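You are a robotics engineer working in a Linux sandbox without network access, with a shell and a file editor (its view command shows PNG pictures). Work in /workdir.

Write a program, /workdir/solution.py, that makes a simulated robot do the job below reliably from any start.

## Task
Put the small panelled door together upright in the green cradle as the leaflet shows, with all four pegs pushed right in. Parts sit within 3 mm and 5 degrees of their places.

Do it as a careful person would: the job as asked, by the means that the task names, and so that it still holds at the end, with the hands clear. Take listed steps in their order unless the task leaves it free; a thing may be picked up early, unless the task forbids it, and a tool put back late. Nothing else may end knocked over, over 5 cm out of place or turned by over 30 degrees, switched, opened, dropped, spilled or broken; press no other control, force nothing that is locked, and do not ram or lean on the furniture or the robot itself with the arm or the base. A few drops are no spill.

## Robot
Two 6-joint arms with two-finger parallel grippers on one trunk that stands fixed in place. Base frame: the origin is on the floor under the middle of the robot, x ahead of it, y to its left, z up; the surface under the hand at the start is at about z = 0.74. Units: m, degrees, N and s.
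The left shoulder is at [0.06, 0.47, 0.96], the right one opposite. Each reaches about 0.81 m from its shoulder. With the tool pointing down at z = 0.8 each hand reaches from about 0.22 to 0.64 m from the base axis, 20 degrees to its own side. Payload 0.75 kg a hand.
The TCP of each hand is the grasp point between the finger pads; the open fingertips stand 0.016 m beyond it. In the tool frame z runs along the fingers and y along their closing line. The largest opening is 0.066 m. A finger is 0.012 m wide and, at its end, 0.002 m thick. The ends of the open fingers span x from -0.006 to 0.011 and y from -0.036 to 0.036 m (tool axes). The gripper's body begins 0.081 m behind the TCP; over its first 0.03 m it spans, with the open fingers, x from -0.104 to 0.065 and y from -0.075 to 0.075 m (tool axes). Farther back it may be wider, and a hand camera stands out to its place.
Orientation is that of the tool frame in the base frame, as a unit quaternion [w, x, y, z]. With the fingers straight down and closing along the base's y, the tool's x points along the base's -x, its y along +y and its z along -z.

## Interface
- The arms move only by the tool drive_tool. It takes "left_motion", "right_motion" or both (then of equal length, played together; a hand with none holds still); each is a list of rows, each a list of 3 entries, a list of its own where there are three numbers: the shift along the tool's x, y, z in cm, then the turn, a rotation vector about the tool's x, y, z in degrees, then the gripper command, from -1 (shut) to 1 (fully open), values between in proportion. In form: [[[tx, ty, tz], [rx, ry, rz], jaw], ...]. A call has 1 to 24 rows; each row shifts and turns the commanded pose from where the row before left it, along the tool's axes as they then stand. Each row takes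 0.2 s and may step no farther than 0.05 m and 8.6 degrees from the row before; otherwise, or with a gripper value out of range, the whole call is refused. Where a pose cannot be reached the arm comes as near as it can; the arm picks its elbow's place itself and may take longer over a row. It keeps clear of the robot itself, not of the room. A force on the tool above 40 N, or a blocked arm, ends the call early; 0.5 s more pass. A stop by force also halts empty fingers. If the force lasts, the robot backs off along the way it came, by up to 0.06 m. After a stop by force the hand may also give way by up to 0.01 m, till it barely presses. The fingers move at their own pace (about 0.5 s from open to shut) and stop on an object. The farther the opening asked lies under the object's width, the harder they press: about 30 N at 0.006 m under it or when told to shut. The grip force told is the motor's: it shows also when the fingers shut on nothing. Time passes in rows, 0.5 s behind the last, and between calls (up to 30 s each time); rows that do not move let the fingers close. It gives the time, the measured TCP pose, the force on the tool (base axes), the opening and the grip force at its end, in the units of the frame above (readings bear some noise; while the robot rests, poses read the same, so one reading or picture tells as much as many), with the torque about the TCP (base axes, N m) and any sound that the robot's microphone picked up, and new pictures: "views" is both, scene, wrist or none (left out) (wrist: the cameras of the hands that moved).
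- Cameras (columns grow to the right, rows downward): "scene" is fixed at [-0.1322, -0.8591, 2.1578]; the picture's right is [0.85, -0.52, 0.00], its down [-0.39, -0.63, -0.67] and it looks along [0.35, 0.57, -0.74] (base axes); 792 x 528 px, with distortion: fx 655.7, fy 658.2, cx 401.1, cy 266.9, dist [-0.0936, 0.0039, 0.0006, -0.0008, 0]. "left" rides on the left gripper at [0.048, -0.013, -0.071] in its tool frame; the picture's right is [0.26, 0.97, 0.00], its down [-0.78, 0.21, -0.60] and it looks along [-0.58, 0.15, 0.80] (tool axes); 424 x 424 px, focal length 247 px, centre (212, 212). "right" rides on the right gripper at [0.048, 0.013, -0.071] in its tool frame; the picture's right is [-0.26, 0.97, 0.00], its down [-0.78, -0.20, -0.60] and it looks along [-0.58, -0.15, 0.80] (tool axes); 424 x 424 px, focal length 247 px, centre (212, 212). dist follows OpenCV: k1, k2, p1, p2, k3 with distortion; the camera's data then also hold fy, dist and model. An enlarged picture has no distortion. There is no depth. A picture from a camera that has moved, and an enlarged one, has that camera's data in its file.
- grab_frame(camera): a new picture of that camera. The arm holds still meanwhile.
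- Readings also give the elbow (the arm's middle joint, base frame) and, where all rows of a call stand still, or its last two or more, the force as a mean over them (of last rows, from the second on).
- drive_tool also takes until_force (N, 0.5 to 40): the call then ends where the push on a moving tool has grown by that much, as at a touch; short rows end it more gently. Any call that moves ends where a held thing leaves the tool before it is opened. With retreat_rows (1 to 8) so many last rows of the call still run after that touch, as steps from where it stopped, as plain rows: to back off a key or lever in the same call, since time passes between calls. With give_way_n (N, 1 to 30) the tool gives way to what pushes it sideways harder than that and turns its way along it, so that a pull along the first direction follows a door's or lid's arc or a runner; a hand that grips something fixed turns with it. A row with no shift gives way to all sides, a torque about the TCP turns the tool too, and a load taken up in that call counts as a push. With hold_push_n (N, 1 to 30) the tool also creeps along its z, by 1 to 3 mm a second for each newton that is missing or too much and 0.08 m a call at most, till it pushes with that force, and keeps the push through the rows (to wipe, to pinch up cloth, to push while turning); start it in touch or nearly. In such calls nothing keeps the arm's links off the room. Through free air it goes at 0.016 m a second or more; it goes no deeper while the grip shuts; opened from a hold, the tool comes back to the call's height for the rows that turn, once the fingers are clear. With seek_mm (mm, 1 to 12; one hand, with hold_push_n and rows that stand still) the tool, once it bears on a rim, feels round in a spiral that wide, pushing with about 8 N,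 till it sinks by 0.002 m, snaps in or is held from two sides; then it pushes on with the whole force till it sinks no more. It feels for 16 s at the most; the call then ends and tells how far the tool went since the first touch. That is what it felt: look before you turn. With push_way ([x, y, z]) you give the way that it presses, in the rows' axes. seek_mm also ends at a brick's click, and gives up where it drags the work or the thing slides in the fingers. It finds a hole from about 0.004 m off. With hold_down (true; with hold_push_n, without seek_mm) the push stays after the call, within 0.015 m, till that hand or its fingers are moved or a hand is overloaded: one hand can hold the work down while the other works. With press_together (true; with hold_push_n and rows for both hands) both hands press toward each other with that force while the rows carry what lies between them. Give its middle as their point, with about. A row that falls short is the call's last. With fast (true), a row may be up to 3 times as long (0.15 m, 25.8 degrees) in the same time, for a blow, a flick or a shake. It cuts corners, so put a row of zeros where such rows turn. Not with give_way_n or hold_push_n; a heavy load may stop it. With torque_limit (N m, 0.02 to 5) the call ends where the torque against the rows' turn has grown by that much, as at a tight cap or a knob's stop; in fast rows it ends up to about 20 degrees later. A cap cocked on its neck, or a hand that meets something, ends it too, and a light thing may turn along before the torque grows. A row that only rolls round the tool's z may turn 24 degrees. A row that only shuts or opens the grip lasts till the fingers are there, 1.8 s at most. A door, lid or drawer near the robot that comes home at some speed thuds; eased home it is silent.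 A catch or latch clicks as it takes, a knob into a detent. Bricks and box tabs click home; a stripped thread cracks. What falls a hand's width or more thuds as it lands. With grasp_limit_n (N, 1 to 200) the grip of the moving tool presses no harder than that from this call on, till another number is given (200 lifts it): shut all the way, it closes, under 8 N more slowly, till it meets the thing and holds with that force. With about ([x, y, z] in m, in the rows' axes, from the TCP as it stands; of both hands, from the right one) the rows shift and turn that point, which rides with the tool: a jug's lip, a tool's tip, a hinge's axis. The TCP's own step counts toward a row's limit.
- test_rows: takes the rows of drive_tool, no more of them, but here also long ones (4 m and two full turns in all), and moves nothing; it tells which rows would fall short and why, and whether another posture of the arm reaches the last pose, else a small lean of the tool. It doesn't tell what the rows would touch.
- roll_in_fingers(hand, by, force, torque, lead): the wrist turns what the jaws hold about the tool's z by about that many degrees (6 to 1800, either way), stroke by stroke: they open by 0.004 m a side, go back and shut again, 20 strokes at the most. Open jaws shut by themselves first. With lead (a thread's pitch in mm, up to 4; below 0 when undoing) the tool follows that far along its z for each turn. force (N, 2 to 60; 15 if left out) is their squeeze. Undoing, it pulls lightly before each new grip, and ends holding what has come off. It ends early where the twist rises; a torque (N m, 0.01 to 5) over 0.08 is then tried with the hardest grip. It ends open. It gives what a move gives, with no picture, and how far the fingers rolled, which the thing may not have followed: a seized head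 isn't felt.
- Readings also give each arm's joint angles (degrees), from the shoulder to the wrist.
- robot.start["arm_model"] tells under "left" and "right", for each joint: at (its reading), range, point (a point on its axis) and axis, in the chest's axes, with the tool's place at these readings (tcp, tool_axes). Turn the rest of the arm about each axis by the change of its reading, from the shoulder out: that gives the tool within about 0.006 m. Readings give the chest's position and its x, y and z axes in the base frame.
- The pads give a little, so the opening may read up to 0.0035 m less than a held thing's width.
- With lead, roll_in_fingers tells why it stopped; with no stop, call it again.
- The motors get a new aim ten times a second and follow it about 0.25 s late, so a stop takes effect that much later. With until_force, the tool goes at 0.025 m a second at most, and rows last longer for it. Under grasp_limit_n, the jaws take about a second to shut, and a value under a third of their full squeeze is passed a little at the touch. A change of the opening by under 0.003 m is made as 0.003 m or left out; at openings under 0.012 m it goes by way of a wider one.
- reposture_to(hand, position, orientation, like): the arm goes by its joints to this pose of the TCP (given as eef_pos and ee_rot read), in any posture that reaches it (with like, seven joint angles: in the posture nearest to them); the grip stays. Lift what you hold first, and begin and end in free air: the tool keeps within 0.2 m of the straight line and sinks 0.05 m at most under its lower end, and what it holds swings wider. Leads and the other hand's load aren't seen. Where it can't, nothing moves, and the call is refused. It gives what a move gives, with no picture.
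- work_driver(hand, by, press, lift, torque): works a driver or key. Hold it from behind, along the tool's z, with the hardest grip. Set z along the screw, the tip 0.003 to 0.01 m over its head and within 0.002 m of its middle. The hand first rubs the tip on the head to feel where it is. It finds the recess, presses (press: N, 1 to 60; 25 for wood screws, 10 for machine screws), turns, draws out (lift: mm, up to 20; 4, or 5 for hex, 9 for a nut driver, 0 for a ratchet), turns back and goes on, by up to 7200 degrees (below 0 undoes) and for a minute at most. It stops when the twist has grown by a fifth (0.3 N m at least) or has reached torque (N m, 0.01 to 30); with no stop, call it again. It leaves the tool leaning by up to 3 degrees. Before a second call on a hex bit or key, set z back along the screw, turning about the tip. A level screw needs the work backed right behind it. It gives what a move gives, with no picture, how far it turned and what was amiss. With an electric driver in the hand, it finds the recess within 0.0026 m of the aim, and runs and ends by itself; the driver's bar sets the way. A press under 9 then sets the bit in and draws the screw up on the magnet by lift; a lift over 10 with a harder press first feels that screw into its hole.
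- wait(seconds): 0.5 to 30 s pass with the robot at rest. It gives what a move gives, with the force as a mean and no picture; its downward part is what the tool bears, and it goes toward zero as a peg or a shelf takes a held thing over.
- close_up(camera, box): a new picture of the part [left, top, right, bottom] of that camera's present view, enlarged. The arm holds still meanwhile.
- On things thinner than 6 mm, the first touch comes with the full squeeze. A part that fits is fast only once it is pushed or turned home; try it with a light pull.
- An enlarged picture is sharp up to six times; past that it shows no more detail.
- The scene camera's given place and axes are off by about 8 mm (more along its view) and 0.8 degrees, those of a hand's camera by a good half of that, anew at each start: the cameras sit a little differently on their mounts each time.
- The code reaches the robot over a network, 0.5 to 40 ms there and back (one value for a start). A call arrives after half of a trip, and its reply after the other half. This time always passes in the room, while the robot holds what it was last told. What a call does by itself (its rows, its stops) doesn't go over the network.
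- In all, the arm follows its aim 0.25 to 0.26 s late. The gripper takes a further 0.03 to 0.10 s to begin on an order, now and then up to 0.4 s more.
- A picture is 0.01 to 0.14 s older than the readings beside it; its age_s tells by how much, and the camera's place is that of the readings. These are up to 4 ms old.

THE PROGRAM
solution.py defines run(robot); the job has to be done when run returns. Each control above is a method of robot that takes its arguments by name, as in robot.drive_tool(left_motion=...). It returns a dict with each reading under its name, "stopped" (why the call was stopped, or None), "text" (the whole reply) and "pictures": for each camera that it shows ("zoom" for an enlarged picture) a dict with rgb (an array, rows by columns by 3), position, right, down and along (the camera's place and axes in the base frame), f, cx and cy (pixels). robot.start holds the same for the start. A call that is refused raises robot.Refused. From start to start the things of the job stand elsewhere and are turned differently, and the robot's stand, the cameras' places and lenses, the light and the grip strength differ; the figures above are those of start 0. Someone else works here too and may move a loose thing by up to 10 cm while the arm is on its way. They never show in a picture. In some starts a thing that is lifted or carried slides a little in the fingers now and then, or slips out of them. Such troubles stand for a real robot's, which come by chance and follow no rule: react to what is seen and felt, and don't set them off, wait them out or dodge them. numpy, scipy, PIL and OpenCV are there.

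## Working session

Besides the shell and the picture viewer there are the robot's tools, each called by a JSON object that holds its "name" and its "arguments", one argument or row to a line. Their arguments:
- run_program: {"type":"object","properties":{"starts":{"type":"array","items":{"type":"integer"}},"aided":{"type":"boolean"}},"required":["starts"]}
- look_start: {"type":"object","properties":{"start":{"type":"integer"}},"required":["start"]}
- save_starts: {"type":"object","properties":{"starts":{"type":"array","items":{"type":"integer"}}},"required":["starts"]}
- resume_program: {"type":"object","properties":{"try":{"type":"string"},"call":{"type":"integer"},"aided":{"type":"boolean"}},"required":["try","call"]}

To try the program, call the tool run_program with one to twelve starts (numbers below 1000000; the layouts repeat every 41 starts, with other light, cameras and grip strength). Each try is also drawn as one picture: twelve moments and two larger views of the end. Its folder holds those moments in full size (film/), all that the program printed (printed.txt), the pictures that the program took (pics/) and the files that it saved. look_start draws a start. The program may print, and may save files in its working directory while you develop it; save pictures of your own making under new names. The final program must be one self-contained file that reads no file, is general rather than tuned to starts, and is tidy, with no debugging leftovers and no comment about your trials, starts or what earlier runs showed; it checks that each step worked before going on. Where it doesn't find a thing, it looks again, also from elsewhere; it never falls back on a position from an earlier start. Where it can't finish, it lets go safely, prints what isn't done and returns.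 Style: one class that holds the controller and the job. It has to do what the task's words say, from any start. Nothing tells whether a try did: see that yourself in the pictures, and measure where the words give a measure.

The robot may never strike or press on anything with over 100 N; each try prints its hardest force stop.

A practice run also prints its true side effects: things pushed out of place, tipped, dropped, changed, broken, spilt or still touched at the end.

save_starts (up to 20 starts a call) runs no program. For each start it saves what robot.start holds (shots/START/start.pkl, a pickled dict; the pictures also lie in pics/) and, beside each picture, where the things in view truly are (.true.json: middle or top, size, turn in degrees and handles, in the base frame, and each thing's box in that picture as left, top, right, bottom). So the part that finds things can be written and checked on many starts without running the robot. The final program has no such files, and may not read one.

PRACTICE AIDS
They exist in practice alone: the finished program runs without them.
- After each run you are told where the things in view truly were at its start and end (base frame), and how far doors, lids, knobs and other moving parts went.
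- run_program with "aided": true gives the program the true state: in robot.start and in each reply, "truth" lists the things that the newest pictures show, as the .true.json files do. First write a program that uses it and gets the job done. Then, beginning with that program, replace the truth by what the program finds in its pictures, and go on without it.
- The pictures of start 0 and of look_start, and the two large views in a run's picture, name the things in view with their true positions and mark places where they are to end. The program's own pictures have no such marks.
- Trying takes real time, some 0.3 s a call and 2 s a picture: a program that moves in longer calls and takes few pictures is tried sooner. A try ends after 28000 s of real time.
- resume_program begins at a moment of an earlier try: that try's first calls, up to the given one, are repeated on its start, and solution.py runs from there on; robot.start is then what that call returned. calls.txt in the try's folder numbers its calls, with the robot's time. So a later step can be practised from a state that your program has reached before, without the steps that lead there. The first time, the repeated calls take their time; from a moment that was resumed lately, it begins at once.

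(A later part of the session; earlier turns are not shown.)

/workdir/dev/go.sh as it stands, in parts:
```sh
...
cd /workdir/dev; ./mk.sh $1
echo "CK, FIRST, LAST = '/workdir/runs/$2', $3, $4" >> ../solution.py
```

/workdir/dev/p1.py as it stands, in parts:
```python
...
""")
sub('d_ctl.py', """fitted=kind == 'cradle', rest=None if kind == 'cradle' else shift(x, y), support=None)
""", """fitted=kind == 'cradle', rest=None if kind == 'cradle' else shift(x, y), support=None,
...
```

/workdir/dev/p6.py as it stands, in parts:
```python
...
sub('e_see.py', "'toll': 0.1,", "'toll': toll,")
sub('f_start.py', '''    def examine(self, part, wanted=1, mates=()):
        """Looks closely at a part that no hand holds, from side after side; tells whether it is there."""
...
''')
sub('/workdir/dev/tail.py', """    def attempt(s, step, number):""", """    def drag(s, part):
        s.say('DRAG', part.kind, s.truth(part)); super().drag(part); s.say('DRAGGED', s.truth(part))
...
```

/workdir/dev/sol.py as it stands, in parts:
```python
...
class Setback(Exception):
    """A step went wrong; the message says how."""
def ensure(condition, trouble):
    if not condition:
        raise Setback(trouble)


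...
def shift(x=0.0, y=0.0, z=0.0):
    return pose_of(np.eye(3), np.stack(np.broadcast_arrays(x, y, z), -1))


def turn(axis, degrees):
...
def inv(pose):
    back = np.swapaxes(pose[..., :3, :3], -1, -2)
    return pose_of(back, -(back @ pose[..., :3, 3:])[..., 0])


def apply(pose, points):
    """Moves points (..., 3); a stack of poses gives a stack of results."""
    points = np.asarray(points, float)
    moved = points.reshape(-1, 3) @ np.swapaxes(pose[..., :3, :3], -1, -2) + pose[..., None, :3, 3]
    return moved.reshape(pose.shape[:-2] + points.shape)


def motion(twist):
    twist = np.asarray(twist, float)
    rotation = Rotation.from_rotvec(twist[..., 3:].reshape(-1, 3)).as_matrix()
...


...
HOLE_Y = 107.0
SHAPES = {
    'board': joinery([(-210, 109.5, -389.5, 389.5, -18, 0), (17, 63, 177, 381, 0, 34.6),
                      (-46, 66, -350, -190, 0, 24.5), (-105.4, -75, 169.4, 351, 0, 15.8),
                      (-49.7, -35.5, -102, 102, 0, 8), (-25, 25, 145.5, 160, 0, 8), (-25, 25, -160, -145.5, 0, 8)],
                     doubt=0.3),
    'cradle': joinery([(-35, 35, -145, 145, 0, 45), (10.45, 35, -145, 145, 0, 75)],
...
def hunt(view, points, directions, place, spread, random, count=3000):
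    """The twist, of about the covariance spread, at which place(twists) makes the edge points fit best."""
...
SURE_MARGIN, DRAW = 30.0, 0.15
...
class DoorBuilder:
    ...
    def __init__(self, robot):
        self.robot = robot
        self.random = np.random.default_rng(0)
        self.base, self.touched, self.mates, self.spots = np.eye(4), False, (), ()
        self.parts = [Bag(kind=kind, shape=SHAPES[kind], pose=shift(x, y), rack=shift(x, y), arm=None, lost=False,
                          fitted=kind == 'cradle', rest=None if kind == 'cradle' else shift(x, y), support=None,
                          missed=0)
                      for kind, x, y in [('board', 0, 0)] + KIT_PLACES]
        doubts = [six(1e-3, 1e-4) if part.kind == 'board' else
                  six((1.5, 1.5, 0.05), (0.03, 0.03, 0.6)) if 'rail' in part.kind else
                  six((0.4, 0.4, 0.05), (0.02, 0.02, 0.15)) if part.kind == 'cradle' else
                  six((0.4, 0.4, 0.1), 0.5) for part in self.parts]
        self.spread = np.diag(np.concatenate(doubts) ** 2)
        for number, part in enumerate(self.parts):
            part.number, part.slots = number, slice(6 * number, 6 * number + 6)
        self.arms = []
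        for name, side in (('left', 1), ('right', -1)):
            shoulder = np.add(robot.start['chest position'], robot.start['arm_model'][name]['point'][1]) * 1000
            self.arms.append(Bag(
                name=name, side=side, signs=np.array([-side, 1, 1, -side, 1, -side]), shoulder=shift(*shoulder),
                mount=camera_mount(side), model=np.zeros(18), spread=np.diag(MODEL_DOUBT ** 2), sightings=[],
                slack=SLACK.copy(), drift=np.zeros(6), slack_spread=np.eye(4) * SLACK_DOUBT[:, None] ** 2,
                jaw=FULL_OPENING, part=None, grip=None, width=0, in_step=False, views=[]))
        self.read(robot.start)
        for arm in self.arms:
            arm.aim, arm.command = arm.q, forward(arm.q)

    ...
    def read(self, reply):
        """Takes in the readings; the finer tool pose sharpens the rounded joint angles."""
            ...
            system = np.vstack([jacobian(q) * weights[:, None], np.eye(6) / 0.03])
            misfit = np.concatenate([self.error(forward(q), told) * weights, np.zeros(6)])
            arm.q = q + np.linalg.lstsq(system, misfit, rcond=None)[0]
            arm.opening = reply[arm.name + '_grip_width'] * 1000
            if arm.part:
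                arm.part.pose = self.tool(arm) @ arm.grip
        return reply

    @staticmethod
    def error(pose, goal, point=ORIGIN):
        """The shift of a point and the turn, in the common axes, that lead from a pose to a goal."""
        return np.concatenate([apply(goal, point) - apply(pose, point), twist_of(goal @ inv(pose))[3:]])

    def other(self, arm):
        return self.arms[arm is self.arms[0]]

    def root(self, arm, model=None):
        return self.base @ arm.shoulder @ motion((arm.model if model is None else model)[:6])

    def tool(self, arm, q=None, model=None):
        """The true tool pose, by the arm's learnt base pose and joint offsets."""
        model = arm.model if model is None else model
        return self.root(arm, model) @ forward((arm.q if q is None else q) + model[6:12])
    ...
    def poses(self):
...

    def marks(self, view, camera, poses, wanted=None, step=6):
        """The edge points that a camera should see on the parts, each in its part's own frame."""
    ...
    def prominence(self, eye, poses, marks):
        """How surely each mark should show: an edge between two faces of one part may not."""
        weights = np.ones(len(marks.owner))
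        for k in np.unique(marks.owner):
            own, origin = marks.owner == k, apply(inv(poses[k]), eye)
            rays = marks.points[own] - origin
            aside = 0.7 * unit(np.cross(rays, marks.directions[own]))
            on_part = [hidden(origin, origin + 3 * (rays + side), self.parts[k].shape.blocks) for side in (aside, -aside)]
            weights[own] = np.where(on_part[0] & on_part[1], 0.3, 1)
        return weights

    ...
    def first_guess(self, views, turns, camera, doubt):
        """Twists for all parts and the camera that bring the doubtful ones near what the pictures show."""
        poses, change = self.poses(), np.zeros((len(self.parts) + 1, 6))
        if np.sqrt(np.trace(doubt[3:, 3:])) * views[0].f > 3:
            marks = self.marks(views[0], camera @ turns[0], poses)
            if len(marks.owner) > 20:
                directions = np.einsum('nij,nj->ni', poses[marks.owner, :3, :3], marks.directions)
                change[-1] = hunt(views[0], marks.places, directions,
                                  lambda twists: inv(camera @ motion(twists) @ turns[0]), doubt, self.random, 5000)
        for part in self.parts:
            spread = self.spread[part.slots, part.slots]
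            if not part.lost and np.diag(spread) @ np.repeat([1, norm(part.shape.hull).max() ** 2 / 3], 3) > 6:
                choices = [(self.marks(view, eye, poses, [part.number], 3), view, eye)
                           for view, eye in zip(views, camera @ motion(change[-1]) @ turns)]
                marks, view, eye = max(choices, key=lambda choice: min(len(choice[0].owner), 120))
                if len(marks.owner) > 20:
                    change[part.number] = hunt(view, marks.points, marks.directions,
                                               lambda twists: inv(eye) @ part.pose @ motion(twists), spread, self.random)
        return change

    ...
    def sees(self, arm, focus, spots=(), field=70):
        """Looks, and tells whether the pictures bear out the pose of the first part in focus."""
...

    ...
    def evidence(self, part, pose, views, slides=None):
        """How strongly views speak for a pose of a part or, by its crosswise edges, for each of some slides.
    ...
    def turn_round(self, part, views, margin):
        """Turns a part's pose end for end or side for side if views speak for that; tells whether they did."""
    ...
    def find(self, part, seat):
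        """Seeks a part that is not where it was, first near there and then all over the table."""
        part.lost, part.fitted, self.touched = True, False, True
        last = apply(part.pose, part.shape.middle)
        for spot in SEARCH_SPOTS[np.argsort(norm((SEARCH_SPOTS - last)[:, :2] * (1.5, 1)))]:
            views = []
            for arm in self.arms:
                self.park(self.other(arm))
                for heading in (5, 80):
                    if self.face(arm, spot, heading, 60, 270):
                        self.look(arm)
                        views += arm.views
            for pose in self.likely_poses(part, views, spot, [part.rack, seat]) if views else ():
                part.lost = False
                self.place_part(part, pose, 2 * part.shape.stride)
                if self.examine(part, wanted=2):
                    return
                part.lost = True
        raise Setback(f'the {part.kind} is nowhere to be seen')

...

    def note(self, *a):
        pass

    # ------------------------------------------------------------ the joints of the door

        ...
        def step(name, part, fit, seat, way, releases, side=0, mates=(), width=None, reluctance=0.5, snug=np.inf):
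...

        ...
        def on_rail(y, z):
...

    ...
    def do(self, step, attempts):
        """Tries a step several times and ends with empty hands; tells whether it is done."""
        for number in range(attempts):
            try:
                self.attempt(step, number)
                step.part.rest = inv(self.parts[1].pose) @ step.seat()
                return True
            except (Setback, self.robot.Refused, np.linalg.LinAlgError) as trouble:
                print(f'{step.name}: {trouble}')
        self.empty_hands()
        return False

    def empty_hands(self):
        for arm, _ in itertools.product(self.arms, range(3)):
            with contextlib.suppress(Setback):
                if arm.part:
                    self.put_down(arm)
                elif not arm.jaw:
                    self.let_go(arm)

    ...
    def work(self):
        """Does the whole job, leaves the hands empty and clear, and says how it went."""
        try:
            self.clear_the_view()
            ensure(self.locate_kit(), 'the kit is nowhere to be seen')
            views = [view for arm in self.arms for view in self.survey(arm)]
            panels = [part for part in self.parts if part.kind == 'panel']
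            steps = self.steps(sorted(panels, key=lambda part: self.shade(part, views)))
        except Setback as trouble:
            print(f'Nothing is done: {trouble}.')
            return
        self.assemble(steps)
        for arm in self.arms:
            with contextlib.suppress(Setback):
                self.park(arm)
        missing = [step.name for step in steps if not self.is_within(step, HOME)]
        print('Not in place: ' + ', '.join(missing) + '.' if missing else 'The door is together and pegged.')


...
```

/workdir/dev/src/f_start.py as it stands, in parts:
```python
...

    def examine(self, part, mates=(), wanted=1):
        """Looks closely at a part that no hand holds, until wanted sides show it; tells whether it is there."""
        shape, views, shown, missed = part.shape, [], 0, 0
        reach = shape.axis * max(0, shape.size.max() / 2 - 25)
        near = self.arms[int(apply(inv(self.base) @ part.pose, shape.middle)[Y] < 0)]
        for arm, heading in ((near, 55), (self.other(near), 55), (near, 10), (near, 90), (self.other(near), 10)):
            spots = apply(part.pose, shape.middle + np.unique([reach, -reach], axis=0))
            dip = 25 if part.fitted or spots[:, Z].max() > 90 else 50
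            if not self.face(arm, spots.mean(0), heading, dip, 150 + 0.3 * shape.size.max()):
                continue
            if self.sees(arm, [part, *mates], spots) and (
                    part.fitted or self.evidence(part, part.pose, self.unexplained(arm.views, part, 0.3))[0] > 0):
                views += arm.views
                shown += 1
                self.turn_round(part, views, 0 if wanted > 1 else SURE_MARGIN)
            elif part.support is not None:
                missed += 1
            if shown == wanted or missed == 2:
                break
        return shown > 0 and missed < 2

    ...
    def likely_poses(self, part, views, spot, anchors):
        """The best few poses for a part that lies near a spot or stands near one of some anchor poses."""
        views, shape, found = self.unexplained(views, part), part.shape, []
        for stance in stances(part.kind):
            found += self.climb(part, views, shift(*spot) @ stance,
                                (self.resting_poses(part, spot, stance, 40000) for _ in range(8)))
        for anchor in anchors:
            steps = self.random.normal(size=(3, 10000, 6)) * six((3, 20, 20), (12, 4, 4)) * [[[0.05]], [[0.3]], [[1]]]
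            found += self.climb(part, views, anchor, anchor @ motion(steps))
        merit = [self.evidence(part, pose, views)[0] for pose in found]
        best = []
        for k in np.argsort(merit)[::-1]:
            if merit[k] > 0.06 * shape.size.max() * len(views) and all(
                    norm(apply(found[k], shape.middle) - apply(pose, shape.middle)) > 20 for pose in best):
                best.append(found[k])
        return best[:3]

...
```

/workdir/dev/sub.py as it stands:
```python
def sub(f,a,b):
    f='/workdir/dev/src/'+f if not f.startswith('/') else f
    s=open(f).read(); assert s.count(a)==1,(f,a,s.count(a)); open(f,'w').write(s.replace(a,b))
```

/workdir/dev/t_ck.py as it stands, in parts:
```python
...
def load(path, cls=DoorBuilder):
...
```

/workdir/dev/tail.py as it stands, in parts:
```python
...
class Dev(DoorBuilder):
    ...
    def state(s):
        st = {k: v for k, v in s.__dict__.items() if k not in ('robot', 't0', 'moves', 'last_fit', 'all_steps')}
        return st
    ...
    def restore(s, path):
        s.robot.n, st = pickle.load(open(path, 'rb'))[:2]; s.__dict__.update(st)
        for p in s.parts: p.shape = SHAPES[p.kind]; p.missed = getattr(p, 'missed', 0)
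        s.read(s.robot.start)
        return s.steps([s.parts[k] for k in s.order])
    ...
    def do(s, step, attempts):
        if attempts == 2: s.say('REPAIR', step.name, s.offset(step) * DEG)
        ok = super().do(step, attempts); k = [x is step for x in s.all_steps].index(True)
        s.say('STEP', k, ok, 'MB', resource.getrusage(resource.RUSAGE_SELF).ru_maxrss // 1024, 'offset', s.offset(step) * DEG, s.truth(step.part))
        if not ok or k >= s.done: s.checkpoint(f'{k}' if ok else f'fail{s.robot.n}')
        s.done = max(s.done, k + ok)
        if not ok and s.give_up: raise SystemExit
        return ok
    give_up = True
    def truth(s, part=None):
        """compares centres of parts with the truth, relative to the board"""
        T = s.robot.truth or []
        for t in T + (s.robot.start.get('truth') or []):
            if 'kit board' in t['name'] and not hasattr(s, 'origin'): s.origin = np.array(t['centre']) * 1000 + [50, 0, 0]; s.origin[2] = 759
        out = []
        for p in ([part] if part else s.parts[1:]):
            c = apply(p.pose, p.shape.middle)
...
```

View /workdir/m.png

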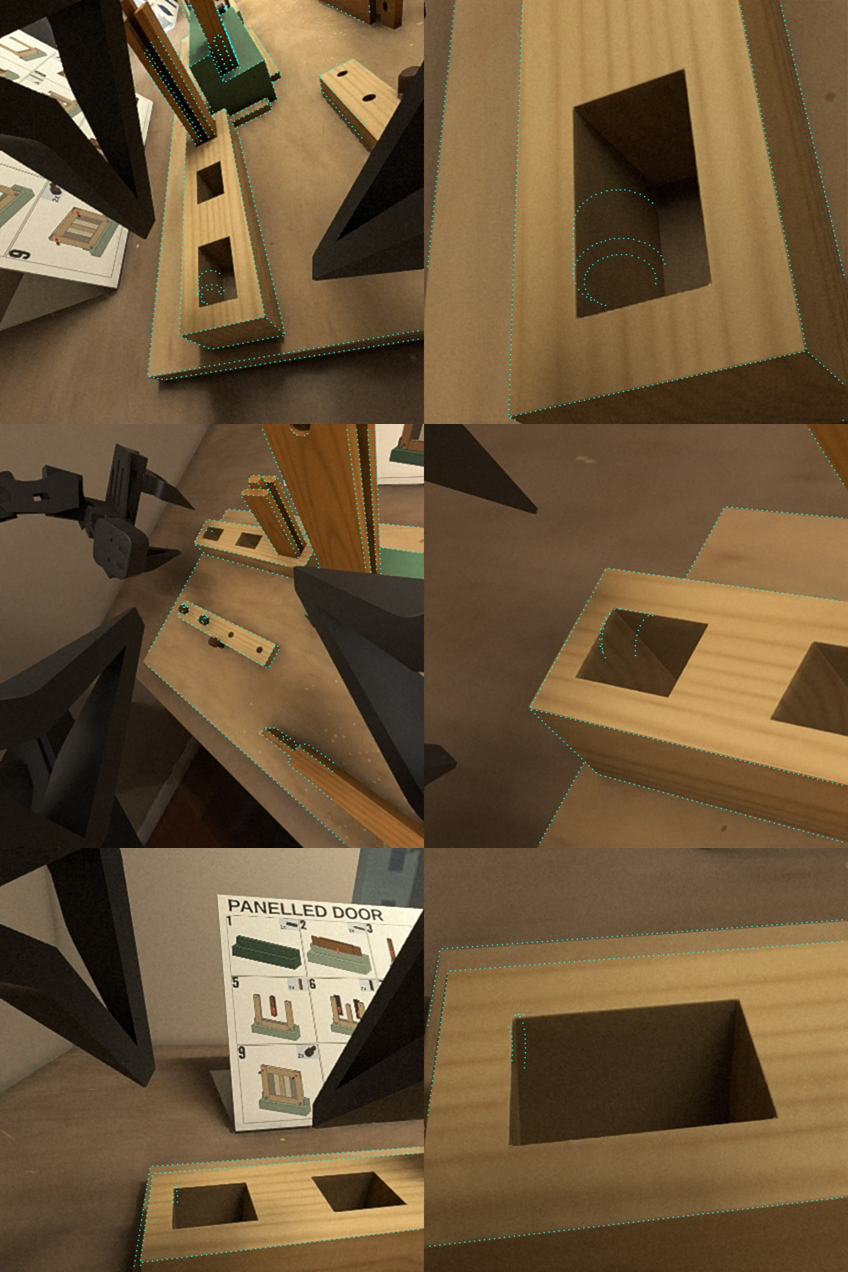

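```bash
cd /workdir/dev; python3 - <<'E'
from sub import sub
sub('f_start.py','''    def examine(self, part, mates=(), wanted=1):''','''    @staticmethod
    def is_buried(part, pose):
        """Whether a pose would put a part deep into the board, as when an empty socket is taken for it."""
        spot, hull = apply(pose, part.shape.middle) + [0, 0, 4], SHAPES['board'].hull
        return ((spot > hull.min(1)) & (spot < hull.max(1))).all(1).any()

    def examine(self, part, mates=(), wanted=1):''')
sub('f_start.py','''            if self.sees(arm, [part, *mates], spots) and (
''','''            if self.sees(arm, [part, *mates], spots) and not self.is_buried(part, part.pose) and (
''')
sub('f_start.py','''        merit = [self.evidence(part, pose, views)[0] for pose in found]
''','''        merit = [0 if self.is_buried(part, pose) else self.evidence(part, pose, views)[0] for pose in found]
''')
E
ls ../runs/029_start48 | head -20; ls ../runs | grep 029; cat t_ver2.py
```

```text
L0007.jpg
L0009.jpg
L0011.jpg
L0013.jpg
L0015.jpg
L0019.jpg
L0022.jpg
L0026.jpg
L0028.jpg
L0030.jpg
L0032.jpg
L0034.jpg
L0038.jpg
L0042.jpg
L0047.jpg
L0051.jpg
L0064.jpg
L0070.jpg
L0080.jpg
L0085.jpg
029_start41
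029_start42
029_start43
029_start44
029_start47
029_start48
029_start49
029_start50
exec(open('/workdir/dev/t_rep.py').read().split("if __name__")[0])
import collections
ix = pickle.load(open('ix.pk', 'rb')); res = collections.defaultdict(list)
for f, name, ctx, kind, state, n in ix:
    if state == 'loose':
        d, arm, views, focus, _ = dump_of(f); p = focus[0]
        d.make_out(arm, views, focus); un = d.unexplained(views, p)
        e = d.evidence(p, p.pose, un)[0]; cnt = 0
        for v in un:
            m = d.marks(v, v.camera, d.poses(), [p.number], 3)
            cnt += len(np.unique(project(v, apply(inv(v.camera), m.places)) // 4, axis=0))
        res[kind].append((round(e / max(cnt, 1), 2), round(float(p.support or 0), 2), round(d.evidence(p, p.pose, d.unexplained(views, p, 0.3))[0]), f[14:-3]))
for k, v in res.items(): print(k, len(v), [(float(a), b, c, f) for a, b, c, f in sorted(v)[:5]], np.median([x[0] for x in v]))
```

View /workdir/runs/029_start49/film.png

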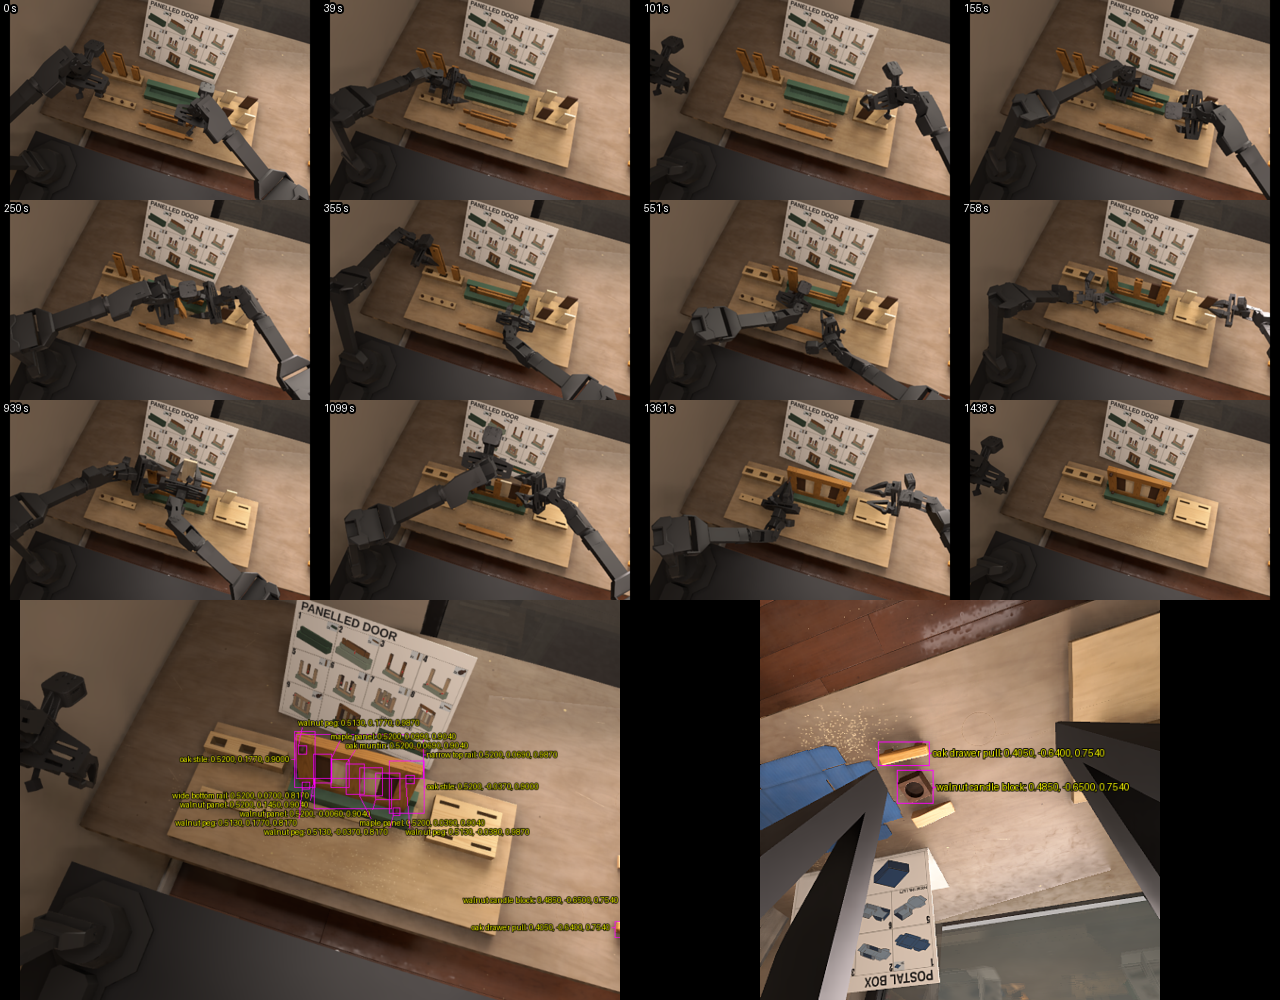

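```bash
cd /workdir/dev; cat src/*.py > sol.py; time python3 t_ver2.py; grep -n -A14 "STEP 9 " ../runs/028_start7/log.txt | cut -c1-200 | head -40
```

```text
bottom rail 13 [(0.65, 0.92, 387, '028_start17/fit0048'), (0.65, 0.93, 383, '028_start19/fit0049'), (0.67, 0.85, 454, '028_start45/fit0047'), (0.68, 0.9, 413, '028_start16/fit0048'), (0.68, 0.96, 614, '028_start18/fit0083')] 0.69
stile 20 [(0.52, 0.61, 77, '028_start14/fit0170'), (0.55, 0.77, 195, '028_start19/fit0146'), (0.56, 0.83, 234, '028_start46/fit0140'), (0.61, 0.89, 266, '028_start18/fit0216'), (0.66, 0.81, 231, '028_start45/fit0168')] 0.69
peg 40 [(-0.07, 0.36, -67, '028_start14/fit0258'), (-0.06, 0.26, -57, '028_start14/fit0252'), (0.3, 0.69, 21, '028_start14/fit0273'), (0.31, 0.84, 22, '028_start14/fit0278'), (0.5, 0.74, 48, '028_start46/fit0611')] 0.54
muntin 9 [(0.65, 0.86, 122, '028_start16/fit0260'), (0.7, 0.92, 191, '028_start45/fit0288'), (0.7, 0.94, 135, '028_start18/fit0341'), (0.7, 0.95, 120, '028_start17/fit0248'), (0.7, 0.97, 124, '028_start14/fit0318')] 0.7
panel 41 [(0.42, 0.69, 86, '028_start18/fit0544'), (0.44, 0.71, 96, '028_start17/fit0390'), (0.46, 0.73, 108, '028_start19/fit0588'), (0.48, 0.84, 129, '028_start7/fit0374'), (0.48, 0.9, 111, '028_start18/fit0551')] 0.61
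top rail 32 [(-0.08, 0.0, -220, '028_start16/fit0614'), (-0.08, 0.0, -177, '028_start16/fit0597'), (-0.08, 0.0, -144, '028_start16/fit0610'), (-0.08, 0.0, -111, '028_start16/fit0593'), (-0.08, 0.97, -149, '028_start7/fit0581')] 0.07
260:[574 t=1219 r=1082] STEP 9 True offset [ 0.25  0.56  0.   -0.01  0.05 -0.28] panel true [  0.  30. 145.] yaw -90.0 tilt 90 est-true [ 1.03 -1.3  -0.55] rot [-0.01  0.05 -0.3 ]
261-[575 t=1222 r=1083] CHECKPOINT 9
262-[575 t=1222 r=1083] plan top rail  cost 4.8 lift 0 dt=0.3 [('left', 20.0, array([ 0., 30.,  9.]), array([ 0.  , -0.61, -0.79]))] None
263-[581 t=1238 r=1093] look left False q=0.33 n=3 dt=1.3 cam [ 0.43  0.09 -0.08  0.    0.06  0.  ] weak {} 
264-        focus 0.97 [0. 0. 0. 0. 0. 0.] sd [0.03 0.05 0.04 0.02 0.03 0.01]
265-[581 t=1238 r=1093] SETBACK top rail 0 the top rail is not in its place | offset [-166.45   -0.43 -209.98    0.01    0.02    0.31]
266-[585 t=1243 r=1098] look left False q=0.49 n=3 dt=1.5 cam [-0.08 -0.13 -0.08  0.02  0.06 -0.02] weak {} 
267-        focus 0.97 [0. 0. 0. 0. 0. 0.] sd [0.03 0.05 0.04 0.02 0.03 0.01]
268-[590 t=1252 r=1106] look right False q=0.53 n=3 dt=2.0 cam [ 0.34 -0.08 -0.35  0.03  0.    0.03] weak {} 
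269-        focus 0.97 [0. 0. 0. 0. 0. 0.] sd [0.03 0.05 0.04 0.02 0.03 0.01]
270-[590 t=1252 r=1107] FIND top rail top rail true [-123.  -89.   18.] yaw -90.0 tilt 90 est-true [-42.22  88.83   0.02] rot [ 0.01  0.02 -0.  ]
271-[593 t=1262 r=1111] look left True q=0.92 n=1 dt=0.2 cam [ 0.31  0.09  0.14  0.05  0.03 -0.04] weak {'peg13': 0.51}
272-[595 t=1266 r=1114] look left True q=0.89 n=1 dt=0.2 cam [ 0.06  0.31  0.22  0.    0.06 -0.02] weak {}
273-[598 t=1277 r=1119] look right True q=0.90 n=1 dt=0.3 cam [-0.01 -0.03 -0.09 -0.03  0.02 -0.01] weak {}
274-[600 t=1281 r=1121] look right True q=0.86 n=1 dt=0.3 cam [-0.5   0.24  0.15  0.02  0.05  0.03] weak {}
real	3m1.279s
user	4m5.768s
sys	0m2.204s
```

```bash
cd /workdir/dev; awk 'length>120 {print FILENAME":"FNR": "$0}' src/*.py; python3 -m pyflakes sol.py 2>&1 | head; python3 -m pycodestyle --version; python3 -m flake8 --version
```

```text
src/b_kit.py:107:                      [(-3.9, 3.9, -20, 20, 173.5, 211), (-3.9, 3.9, -20, 20, -1, 44.5), (-3.9, 3.9, -20, -8.9, -1, 211)],
src/e_see.py:79:             on_part = [hidden(origin, origin + 3 * (rays + side), self.parts[k].shape.blocks) for side in (aside, -aside)]
src/e_see.py:119:                                                lambda twists: inv(eye) @ part.pose @ motion(twists), spread, self.random)
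src/e_see.py:316:         here, there = (self.evidence(part, part.pose @ shift(*slide * part.shape.axis), views)[0] for slide in (0, best))
src/h_hand.py:194:             ensure(not self.turn_round(part, self.other(arm).views, SURE_MARGIN), f'the {part.kind} is the wrong way round')
src/i_job.py:129:         dark, light = (dict(zip((-1, 1), sorted(pair, key=lambda part: part.number))) for pair in (panels[:2], panels[2:]))
src/i_job.py:155:             return step('stile', stiles[side], self.fit_stile, lambda: on_rail(HOLE_Y * side, 36) @ turn(Z, 90 - 90 * side),
src/i_job.py:186:                      [shift(-28, 3, 58) @ slant, shift(0, 3, 49) @ slant, shift()], (0, 3), mates=list(stiles.values())),
python3.13: No module named pyflakes
python3.13: No module named pycodestyle
python3.13: No module named flake8
```

```bash
cd /workdir; ls shots | tr '\n' ' '; ls shots/3 shots/3/pics; python3 - <<'E'
import json,glob
t=json.load(open(sorted(glob.glob('/workdir/shots/3/pics/*scene*.true.json'))[0]))
print(type(t)); print(json.dumps(t)[:1500])
E
```

```text
0 1 10 11 12 13 14 15 16 17 18 19 2 3 4 5 6 7 8 9 shots/3:
pics
start.pkl

shots/3/pics:
000_left.json
000_left.png
000_left.true.json
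000_right.json
000_right.png
000_right.true.json
000_scene.json
000_scene.png
000_scene.true.json
<class 'dict'>
{"time_s": 0.0, "things": [{"name": "wide bottom rail", "centre": [0.42, 0.02, 0.781], "size": [0.25, 0.044, 0.02], "yaw": -90.0, "tilt": 90, "foot_top_z": [0.759, 0.803], "box": [379, 305, 423, 355]}, {"name": "narrow top rail", "centre": [0.355, 0.02, 0.777], "size": [0.25, 0.036, 0.02], "yaw": -90.0, "tilt": 90, "foot_top_z": [0.759, 0.795], "box": [360, 319, 429, 382]}, {"name": "oak stile", "centre": [0.56, 0.37, 0.864], "size": [0.036, 0.21, 0.02], "yaw": -90.0, "tilt": 90, "foot_top_z": [0.759, 0.969], "box": [356, 196, 371, 253]}, {"name": "oak stile", "centre": [0.56, 0.295, 0.864], "size": [0.036, 0.21, 0.02], "yaw": -90.0, "tilt": 90, "foot_top_z": [0.759, 0.969], "box": [373, 207, 387, 264]}, {"name": "oak muntin", "centre": [0.56, 0.225, 0.832], "size": [0.03, 0.146, 0.02], "yaw": -90.0, "tilt": 90, "foot_top_z": [0.759, 0.905], "box": [391, 239, 404, 271]}, {"name": "walnut panel", "centre": [0.49, -0.205, 0.833], "size": [0.045, 0.146, 0.007], "yaw": -90.0, "tilt": 90, "foot_top_z": [0.759, 0.906], "box": [486, 329, 507, 375]}, {"name": "maple panel", "centre": [0.49, -0.295, 0.833], "size": [0.045, 0.146, 0.007], "yaw": -90.0, "tilt": 90, "foot_top_z": [0.759, 0.906], "box": [515, 350, 538, 396]}, {"name": "maple panel", "centre": [0.57, -0.205, 0.833], "size": [0.045, 0.146, 0.007], "yaw": -90.0, "tilt": 90, "foot_top_z": [0.759, 0.906], "box": [507, 314, 529, 358]}, {"name": "walnut panel", "centre": [0.57, -0.295, 0.833], "size": [0.045, 0.146, 0.007], "yaw
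```

```bash
cd /workdir; python3 - <<'E'
import json,glob,numpy as np
from PIL import Image
tiles=[]
for k in range(20):
    t=json.load(open(f'shots/{k}/pics/000_scene.true.json'))['things']
    l=[x for x in t if 'door leaflet' in x['name']]
    im=Image.open(f'shots/{k}/pics/000_scene.png')
    pan=[(x['name'][0], round(x['centre'][0]-[c for c in t if 'cradle' in c['name']][0]['centre'][0],2), round(x['centre'][1]-[c for c in t if 'cradle' in c['name']][0]['centre'][1],3)) for x in t if x['name'].endswith(' panel') and any('cradle' in c['name'] for c in t)]
    print(k, l and l[0]['box'], pan)
    if l:
        b=l[0]['box']; c=im.crop((b[0]-4,b[1]-4,b[2]+4,b[3]+4)).resize((380,380),Image.LANCZOS); tiles.append(c)
o=Image.new('RGB',(380*5,380*((len(tiles)+4)//5)))
for i,c in enumerate(tiles): o.paste(c,(380*(i%5),380*(i//5)))
o.save('m.png')
E
```

```text
0 [] [('w', -0.03, -0.225), ('m', -0.03, -0.315), ('m', 0.05, -0.225), ('w', 0.05, -0.315)]
1 [] [('w', -0.03, -0.225), ('m', -0.03, -0.315), ('m', 0.05, -0.225), ('w', 0.05, -0.315)]
2 [] [('w', -0.03, -0.225), ('m', -0.03, -0.315), ('m', 0.05, -0.225), ('w', 0.05, -0.315)]
3 [] [('w', -0.03, -0.225), ('m', -0.03, -0.315), ('m', 0.05, -0.225), ('w', 0.05, -0.315)]
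4 [] [('w', -0.03, -0.225), ('m', -0.03, -0.315), ('m', 0.05, -0.225), ('w', 0.05, -0.315)]
5 [] [('w', -0.03, -0.225), ('m', -0.03, -0.315), ('m', 0.05, -0.225), ('w', 0.05, -0.315)]
6 [] [('w', -0.03, -0.225), ('m', -0.03, -0.315), ('m', 0.05, -0.225), ('w', 0.05, -0.315)]
7 [] [('w', -0.03, -0.225), ('m', -0.03, -0.315), ('m', 0.05, -0.225), ('w', 0.05, -0.315)]
8 [] [('w', -0.03, -0.225), ('m', -0.03, -0.315), ('m', 0.05, -0.225), ('w', 0.05, -0.315)]
9 [] [('w', -0.03, -0.225), ('m', -0.03, -0.315), ('m', 0.05, -0.225), ('w', 0.05, -0.315)]
10 [] []
11 [] [('w', -0.03, -0.225), ('m', -0.03, -0.315), ('m', 0.05, -0.225), ('w', 0.05, -0.315)]
12 [] [('w', -0.03, -0.225), ('m', -0.03, -0.315), ('m', 0.05, -0.225), ('w', 0.05, -0.315)]
13 [] [('w', -0.03, -0.225), ('m', -0.03, -0.315), ('m', 0.05, -0.225), ('w', 0.05, -0.315)]
14 [294, -12, 584, 163] [('w', -0.03, -0.225), ('m', -0.03, -0.315), ('m', 0.05, -0.225), ('w', 0.05, -0.315)]
15 [485, 133, 708, 388] [('w', -0.03, -0.225), ('m', -0.03, -0.315), ('m', 0.05, -0.225), ('w', 0.05, -0.315)]
16 [] [('w', -0.03, -0.225), ('m', -0.03, -0.315), ('m', 0.05, -0.225), ('w', 0.05, -0.315)]
17 [] [('w', -0.03, -0.225), ('m', -0.03, -0.315), ('m', 0.05, -0.225), ('w', 0.05, -0.315)]
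18 [] [('w', -0.03, -0.225), ('m', -0.03, -0.315), ('m', 0.05, -0.225), ('w', 0.05, -0.315)]
19 [] [('w', -0.03, -0.225), ('m', -0.03, -0.315), ('m', 0.05, -0.225), ('w', 0.05, -0.315)]
```

View /workdir/m.png

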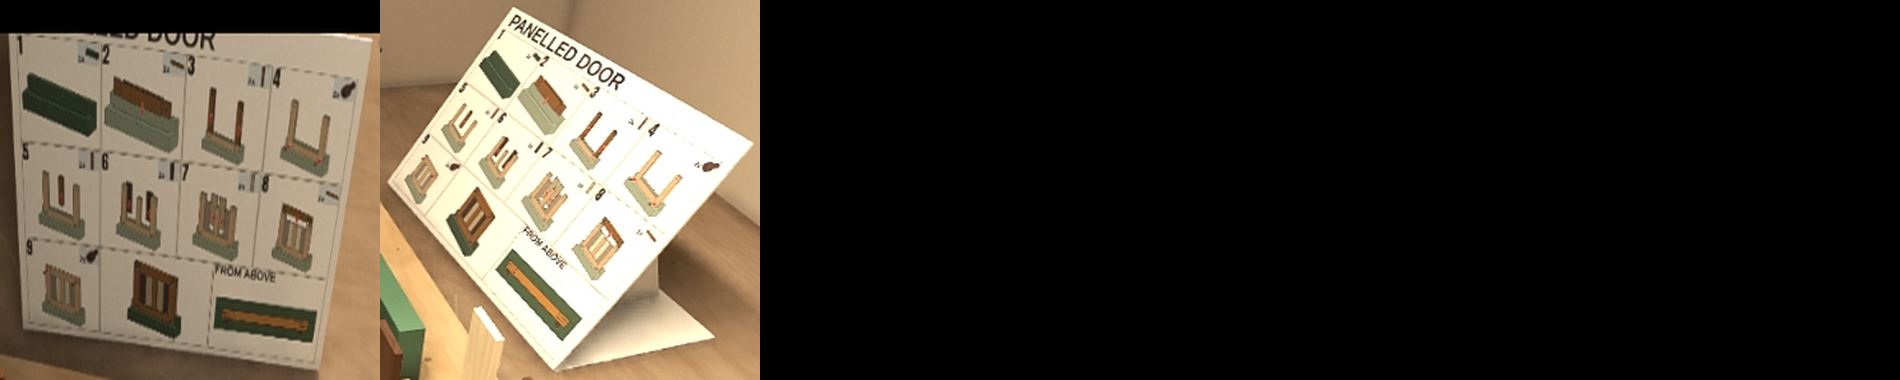

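```bash
cd /workdir; python3 - <<'E'
import json,glob,numpy as np, cv2
from PIL import Image
tiles=[]
for k in range(20):
    t=json.load(open(f'shots/{k}/pics/000_scene.true.json'))['things']
    cam=json.load(open(f'shots/{k}/pics/000_scene.json'))
    if k==0: print(cam)
    cr=[c for c in t if 'kit board' in c['name']]
    if not cr: continue
    c=np.array(cr[0]['centre'])+[0.05+0.27,0,0]; c[2]=0.87
    R=np.array([cam['right'],cam['down'],cam['along']]); p=R@(c-np.array(cam['position']))
    f=cam['f']; u,v=cam['cx']+f*p[0]/p[2],cam['cy']+f*p[1]/p[2]; h=0.25*f/p[2]
    im=Image.open(f'shots/{k}/pics/000_scene.png')
    tiles.append(im.crop((int(u-h),int(v-h),int(u+h),int(v+h))).resize((380,380),Image.LANCZOS))
o=Image.new('RGB',(380*5,380*((len(tiles)+4)//5)))
for i,c in enumerate(tiles): o.paste(c,(380*(i%5),380*(i//5)))
o.save('m.png')
E
```

```text
{'position': [-0.1322, -0.8591, 2.1578], 'right': [0.8524, -0.5228, 0.0], 'down': [-0.3877, -0.6322, -0.6708], 'along': [0.3507, 0.5718, -0.7416], 'f': 655.7, 'cx': 401.1, 'cy': 266.9, 'fy': 658.2, 'dist': [-0.0936, 0.0039, 0.0006, -0.0008, 0], 'model': 'radial', 'age_s': 0.095}
```

View /workdir/m.png

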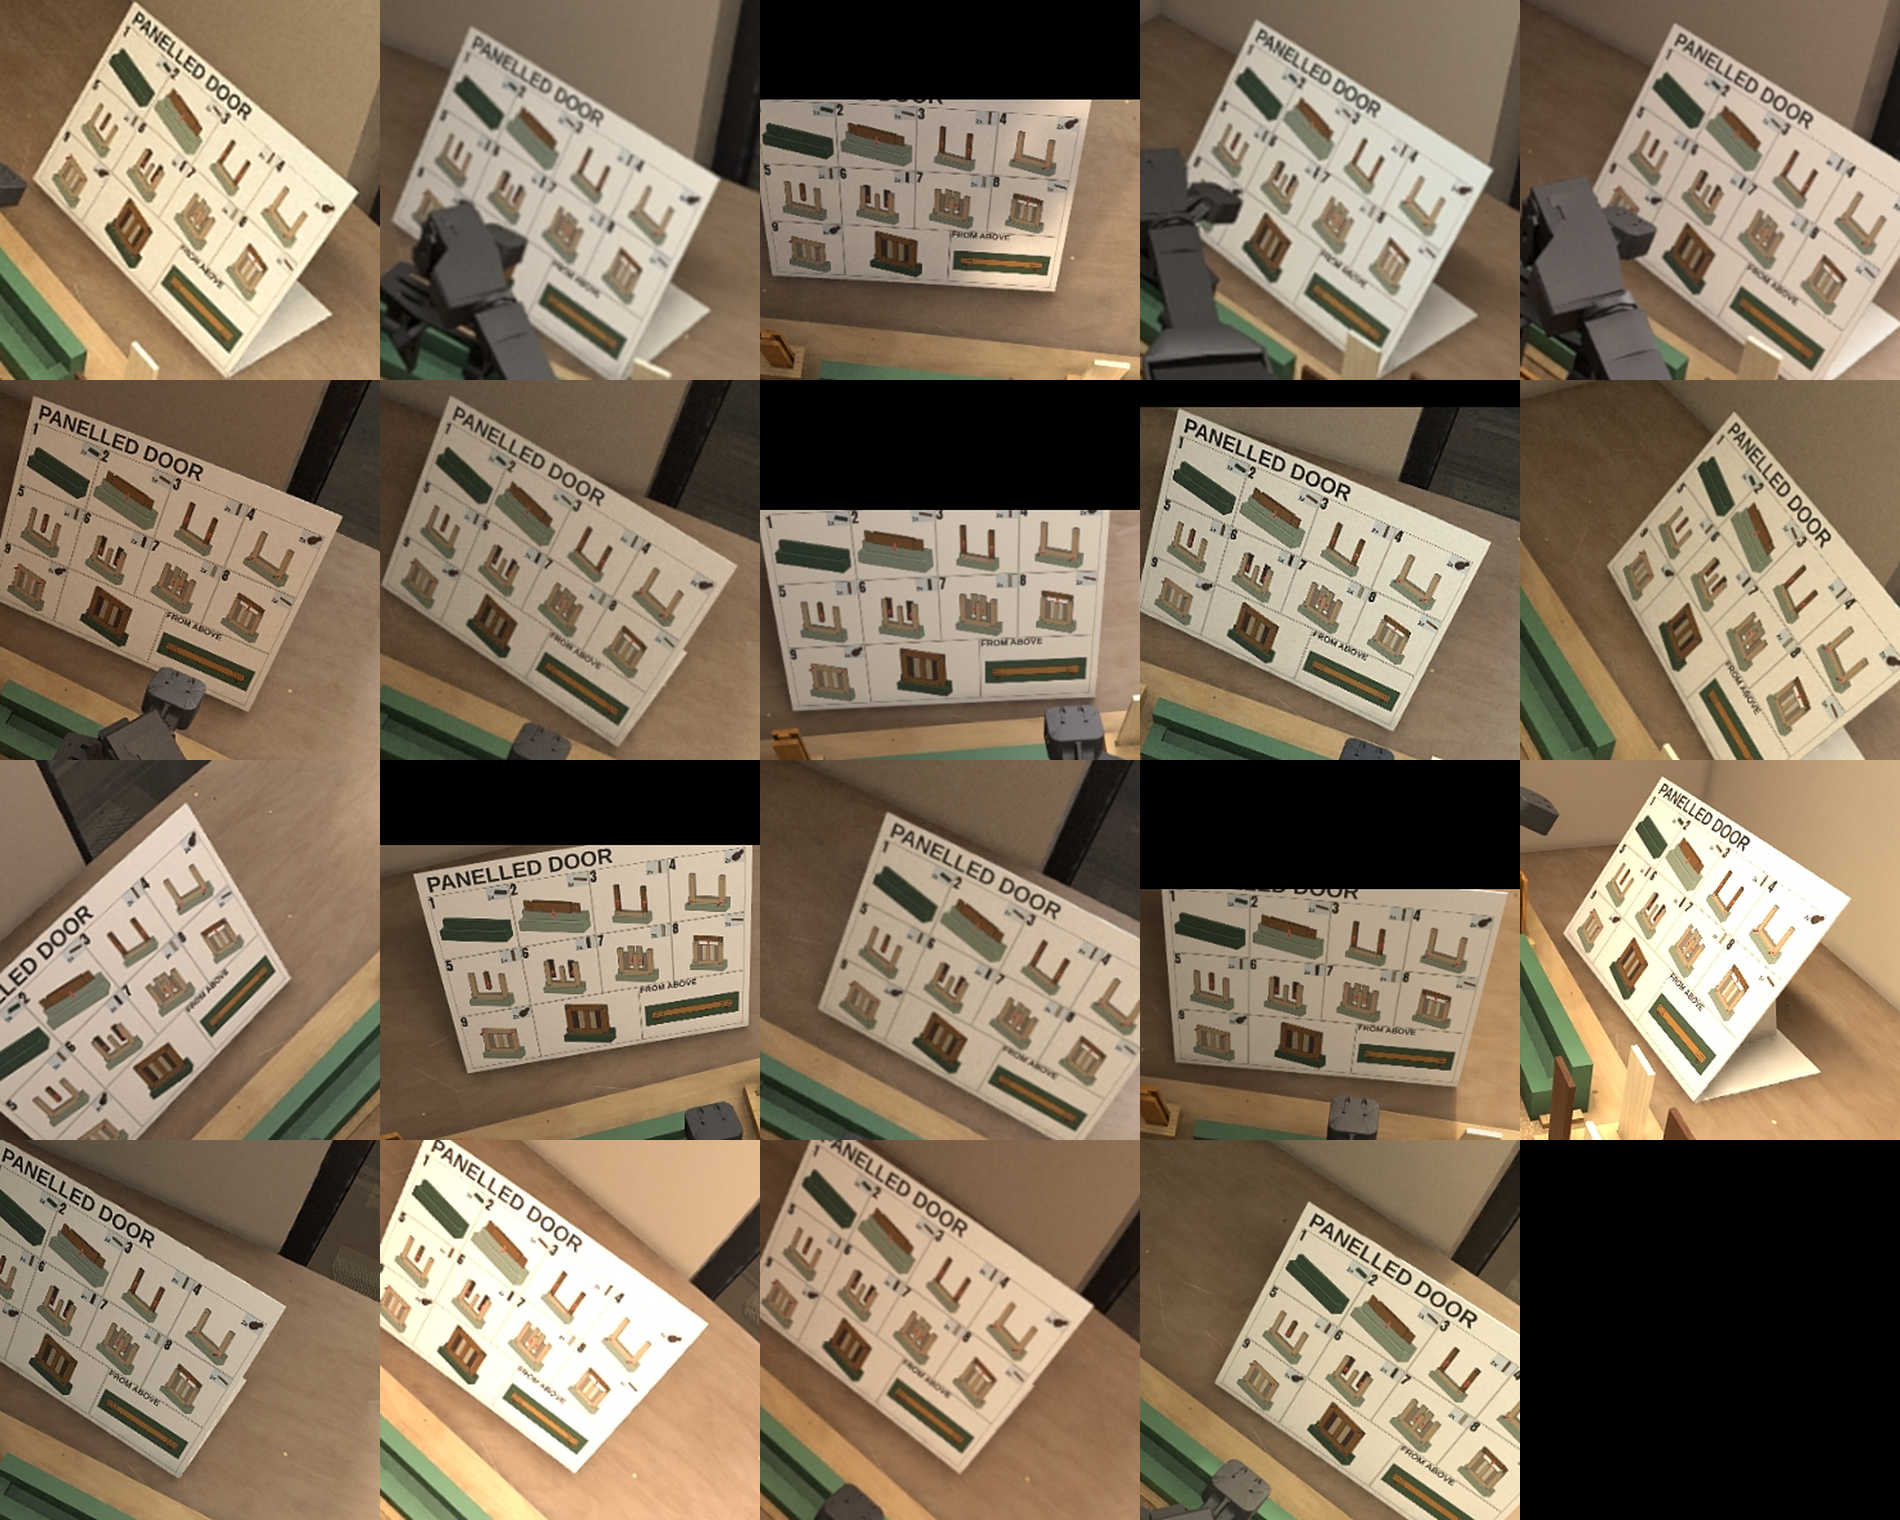

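```bash
cd /workdir/dev; python3 - <<'E'
from sub import sub
sub('b_kit.py','''                     [(-3.9, 3.9, -20, 20, 173.5, 211), (-3.9, 3.9, -20, 20, -1, 44.5), (-3.9, 3.9, -20, -8.9, -1, 211)],
''','''                     [(-3.9, 3.9, -20, 20, 173.5, 211), (-3.9, 3.9, -20, 20, -1, 44.5),
                      (-3.9, 3.9, -20, -8.9, -1, 211)],
''')
sub('e_see.py','''            own, origin = marks.owner == k, apply(inv(poses[k]), eye)
''','''            own, origin, blocks = marks.owner == k, apply(inv(poses[k]), eye), self.parts[k].shape.blocks
''')
sub('e_see.py','''(rays + side), self.parts[k].shape.blocks) for''','''(rays + side), blocks) for''')
sub('e_see.py','''                    change[part.number] = hunt(view, marks.points, marks.directions,
                                               lambda twists: inv(eye) @ part.pose @ motion(twists), spread, self.random)
''','''                    seen = inv(eye) @ part.pose
                    change[part.number] = hunt(view, marks.points, marks.directions,
                                               lambda twists: seen @ motion(twists), spread, self.random)
''')
sub('e_see.py','''        here, there = (self.evidence(part, part.pose @ shift(*slide * part.shape.axis), views)[0] for slide in (0, best))
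''','''        here, there = (self.evidence(part, part.pose @ shift(*by * part.shape.axis), views)[0] for by in (0, best))
''')
sub('h_hand.py','''            ensure(not self.turn_round(part, self.other(arm).views, SURE_MARGIN), f'the {part.kind} is the wrong way round')
''','''            ensure(not self.turn_round(part, self.other(arm).views, SURE_MARGIN),
                   f'the {part.kind} is the wrong way round')
''')
sub('i_job.py','''        dark, light = (dict(zip((-1, 1), sorted(pair, key=lambda part: part.number))) for pair in (panels[:2], panels[2:]))
''','''        dark, light = (dict(zip((-1, 1), sorted(pair, key=lambda part: part.number)))
                       for pair in (panels[:2], panels[2:]))
''')
sub('i_job.py','''            return step('stile', stiles[side], self.fit_stile, lambda: on_rail(HOLE_Y * side, 36) @ turn(Z, 90 - 90 * side),
''','''            return step('stile', stiles[side], self.fit_stile,
                        lambda: on_rail(HOLE_Y * side, 36) @ turn(Z, 90 - 90 * side),
''')
sub('i_job.py','''(0, 3), mates=list(stiles.values())),
''','''(0, 3), mates=[*stiles.values()]),
''')
sub('d_ctl.py','''        self.robot = robot
''','''        self.robot, self.troubles = robot, (Setback, robot.Refused, np.linalg.LinAlgError)
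''')
sub('d_ctl.py','''                          missed=0)''','''                          missed=0, vain_searches=0)''')
sub('i_job.py','''except (Setback, self.robot.Refused, np.linalg.LinAlgError) as trouble:''','''except self.troubles as trouble:''')
s=open('src/i_job.py').read()
s=s.replace('contextlib.suppress(Setback)','contextlib.suppress(*self.troubles)').replace('        except Setback as trouble:\n            print(f\'Nothing','        except self.troubles as trouble:\n            print(f\'Nothing')
open('src/i_job.py','w').write(s)
sub('f_start.py','''        last = apply(part.pose, part.shape.middle)
        for spot''','''        ensure(part.vain_searches < 2, f'the {part.kind} is gone')
        last = apply(part.pose, part.shape.middle)
        for spot''')
sub('f_start.py','''        raise Setback(f'the {part.kind} is nowhere to be seen')''','''        part.vain_searches += 1
        raise Setback(f'the {part.kind} is nowhere to be seen')''')
sub('/workdir/dev/tail.py',"p.missed = getattr(p, 'missed', 0)","p.missed = getattr(p, 'missed', 0); p.vain_searches = 0")
sub('/workdir/dev/tail.py',"('robot', 't0', 'moves',","('robot', 'troubles', 't0', 'moves',")
E
cat > mk.sh <<'E'
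#!/bin/bash
cd /workdir/dev
cat src/*.py > sol.py
if [ -n "$1" ]; then cat sol.py tail.py $1.py > ../solution.py; else
python3 - <<'P'
import re
s = open('sol.py').read()
s = s.replace("\n    def note(self, *a):\n        pass\n", "")
s = re.sub(r"^ *self\.note\(.*\n", "", s, flags=re.M)
assert 'note' not in s
open('../solution.py', 'w').write(s)
P
fi
python3 -c "import ast;ast.parse(open('../solution.py').read())"; wc -l sol.py ../solution.py
E
./mk.sh; awk 'length>120 {print FNR": "$0}' ../solution.py; grep -n -B3 -A3 "the joints of the door" ../solution.py
```

```text
  2088 sol.py
  2073 ../solution.py
  4161 total
1741-                self.steer(arm, step.seat() @ way, six(2, 1), rounds=1)
1742-        self.touched = True
1743-
1744:    # ------------------------------------------------------------ the joints of the door
1745-
1746-    def fit_bottom_rail(self, arm, step, lift):
1747-        """Sets the rail aslant into the right end of the pocket, as the cradle's back leaves the fingers no room.
```

```bash
cd /workdir/dev; sed -i 's/    give_up = True/    give_up = False/' tail.py; cat x7.py; ./mk.sh x7; df -h /workdir | tail -1; free -g | head -2; nproc
```

```text
def run(robot):
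    d = Dev(robot)
    with contextlib.suppress(SystemExit):
        d.work()
    d.pictures('scene')
    d.keep_time()
  2088 sol.py
  2256 ../solution.py
  4344 total
/dev/vda        252G  8.1G   74G  10% /
               total        used        free      shared  buff/cache   available
Mem:               3           0           3           0           0           3
2
```

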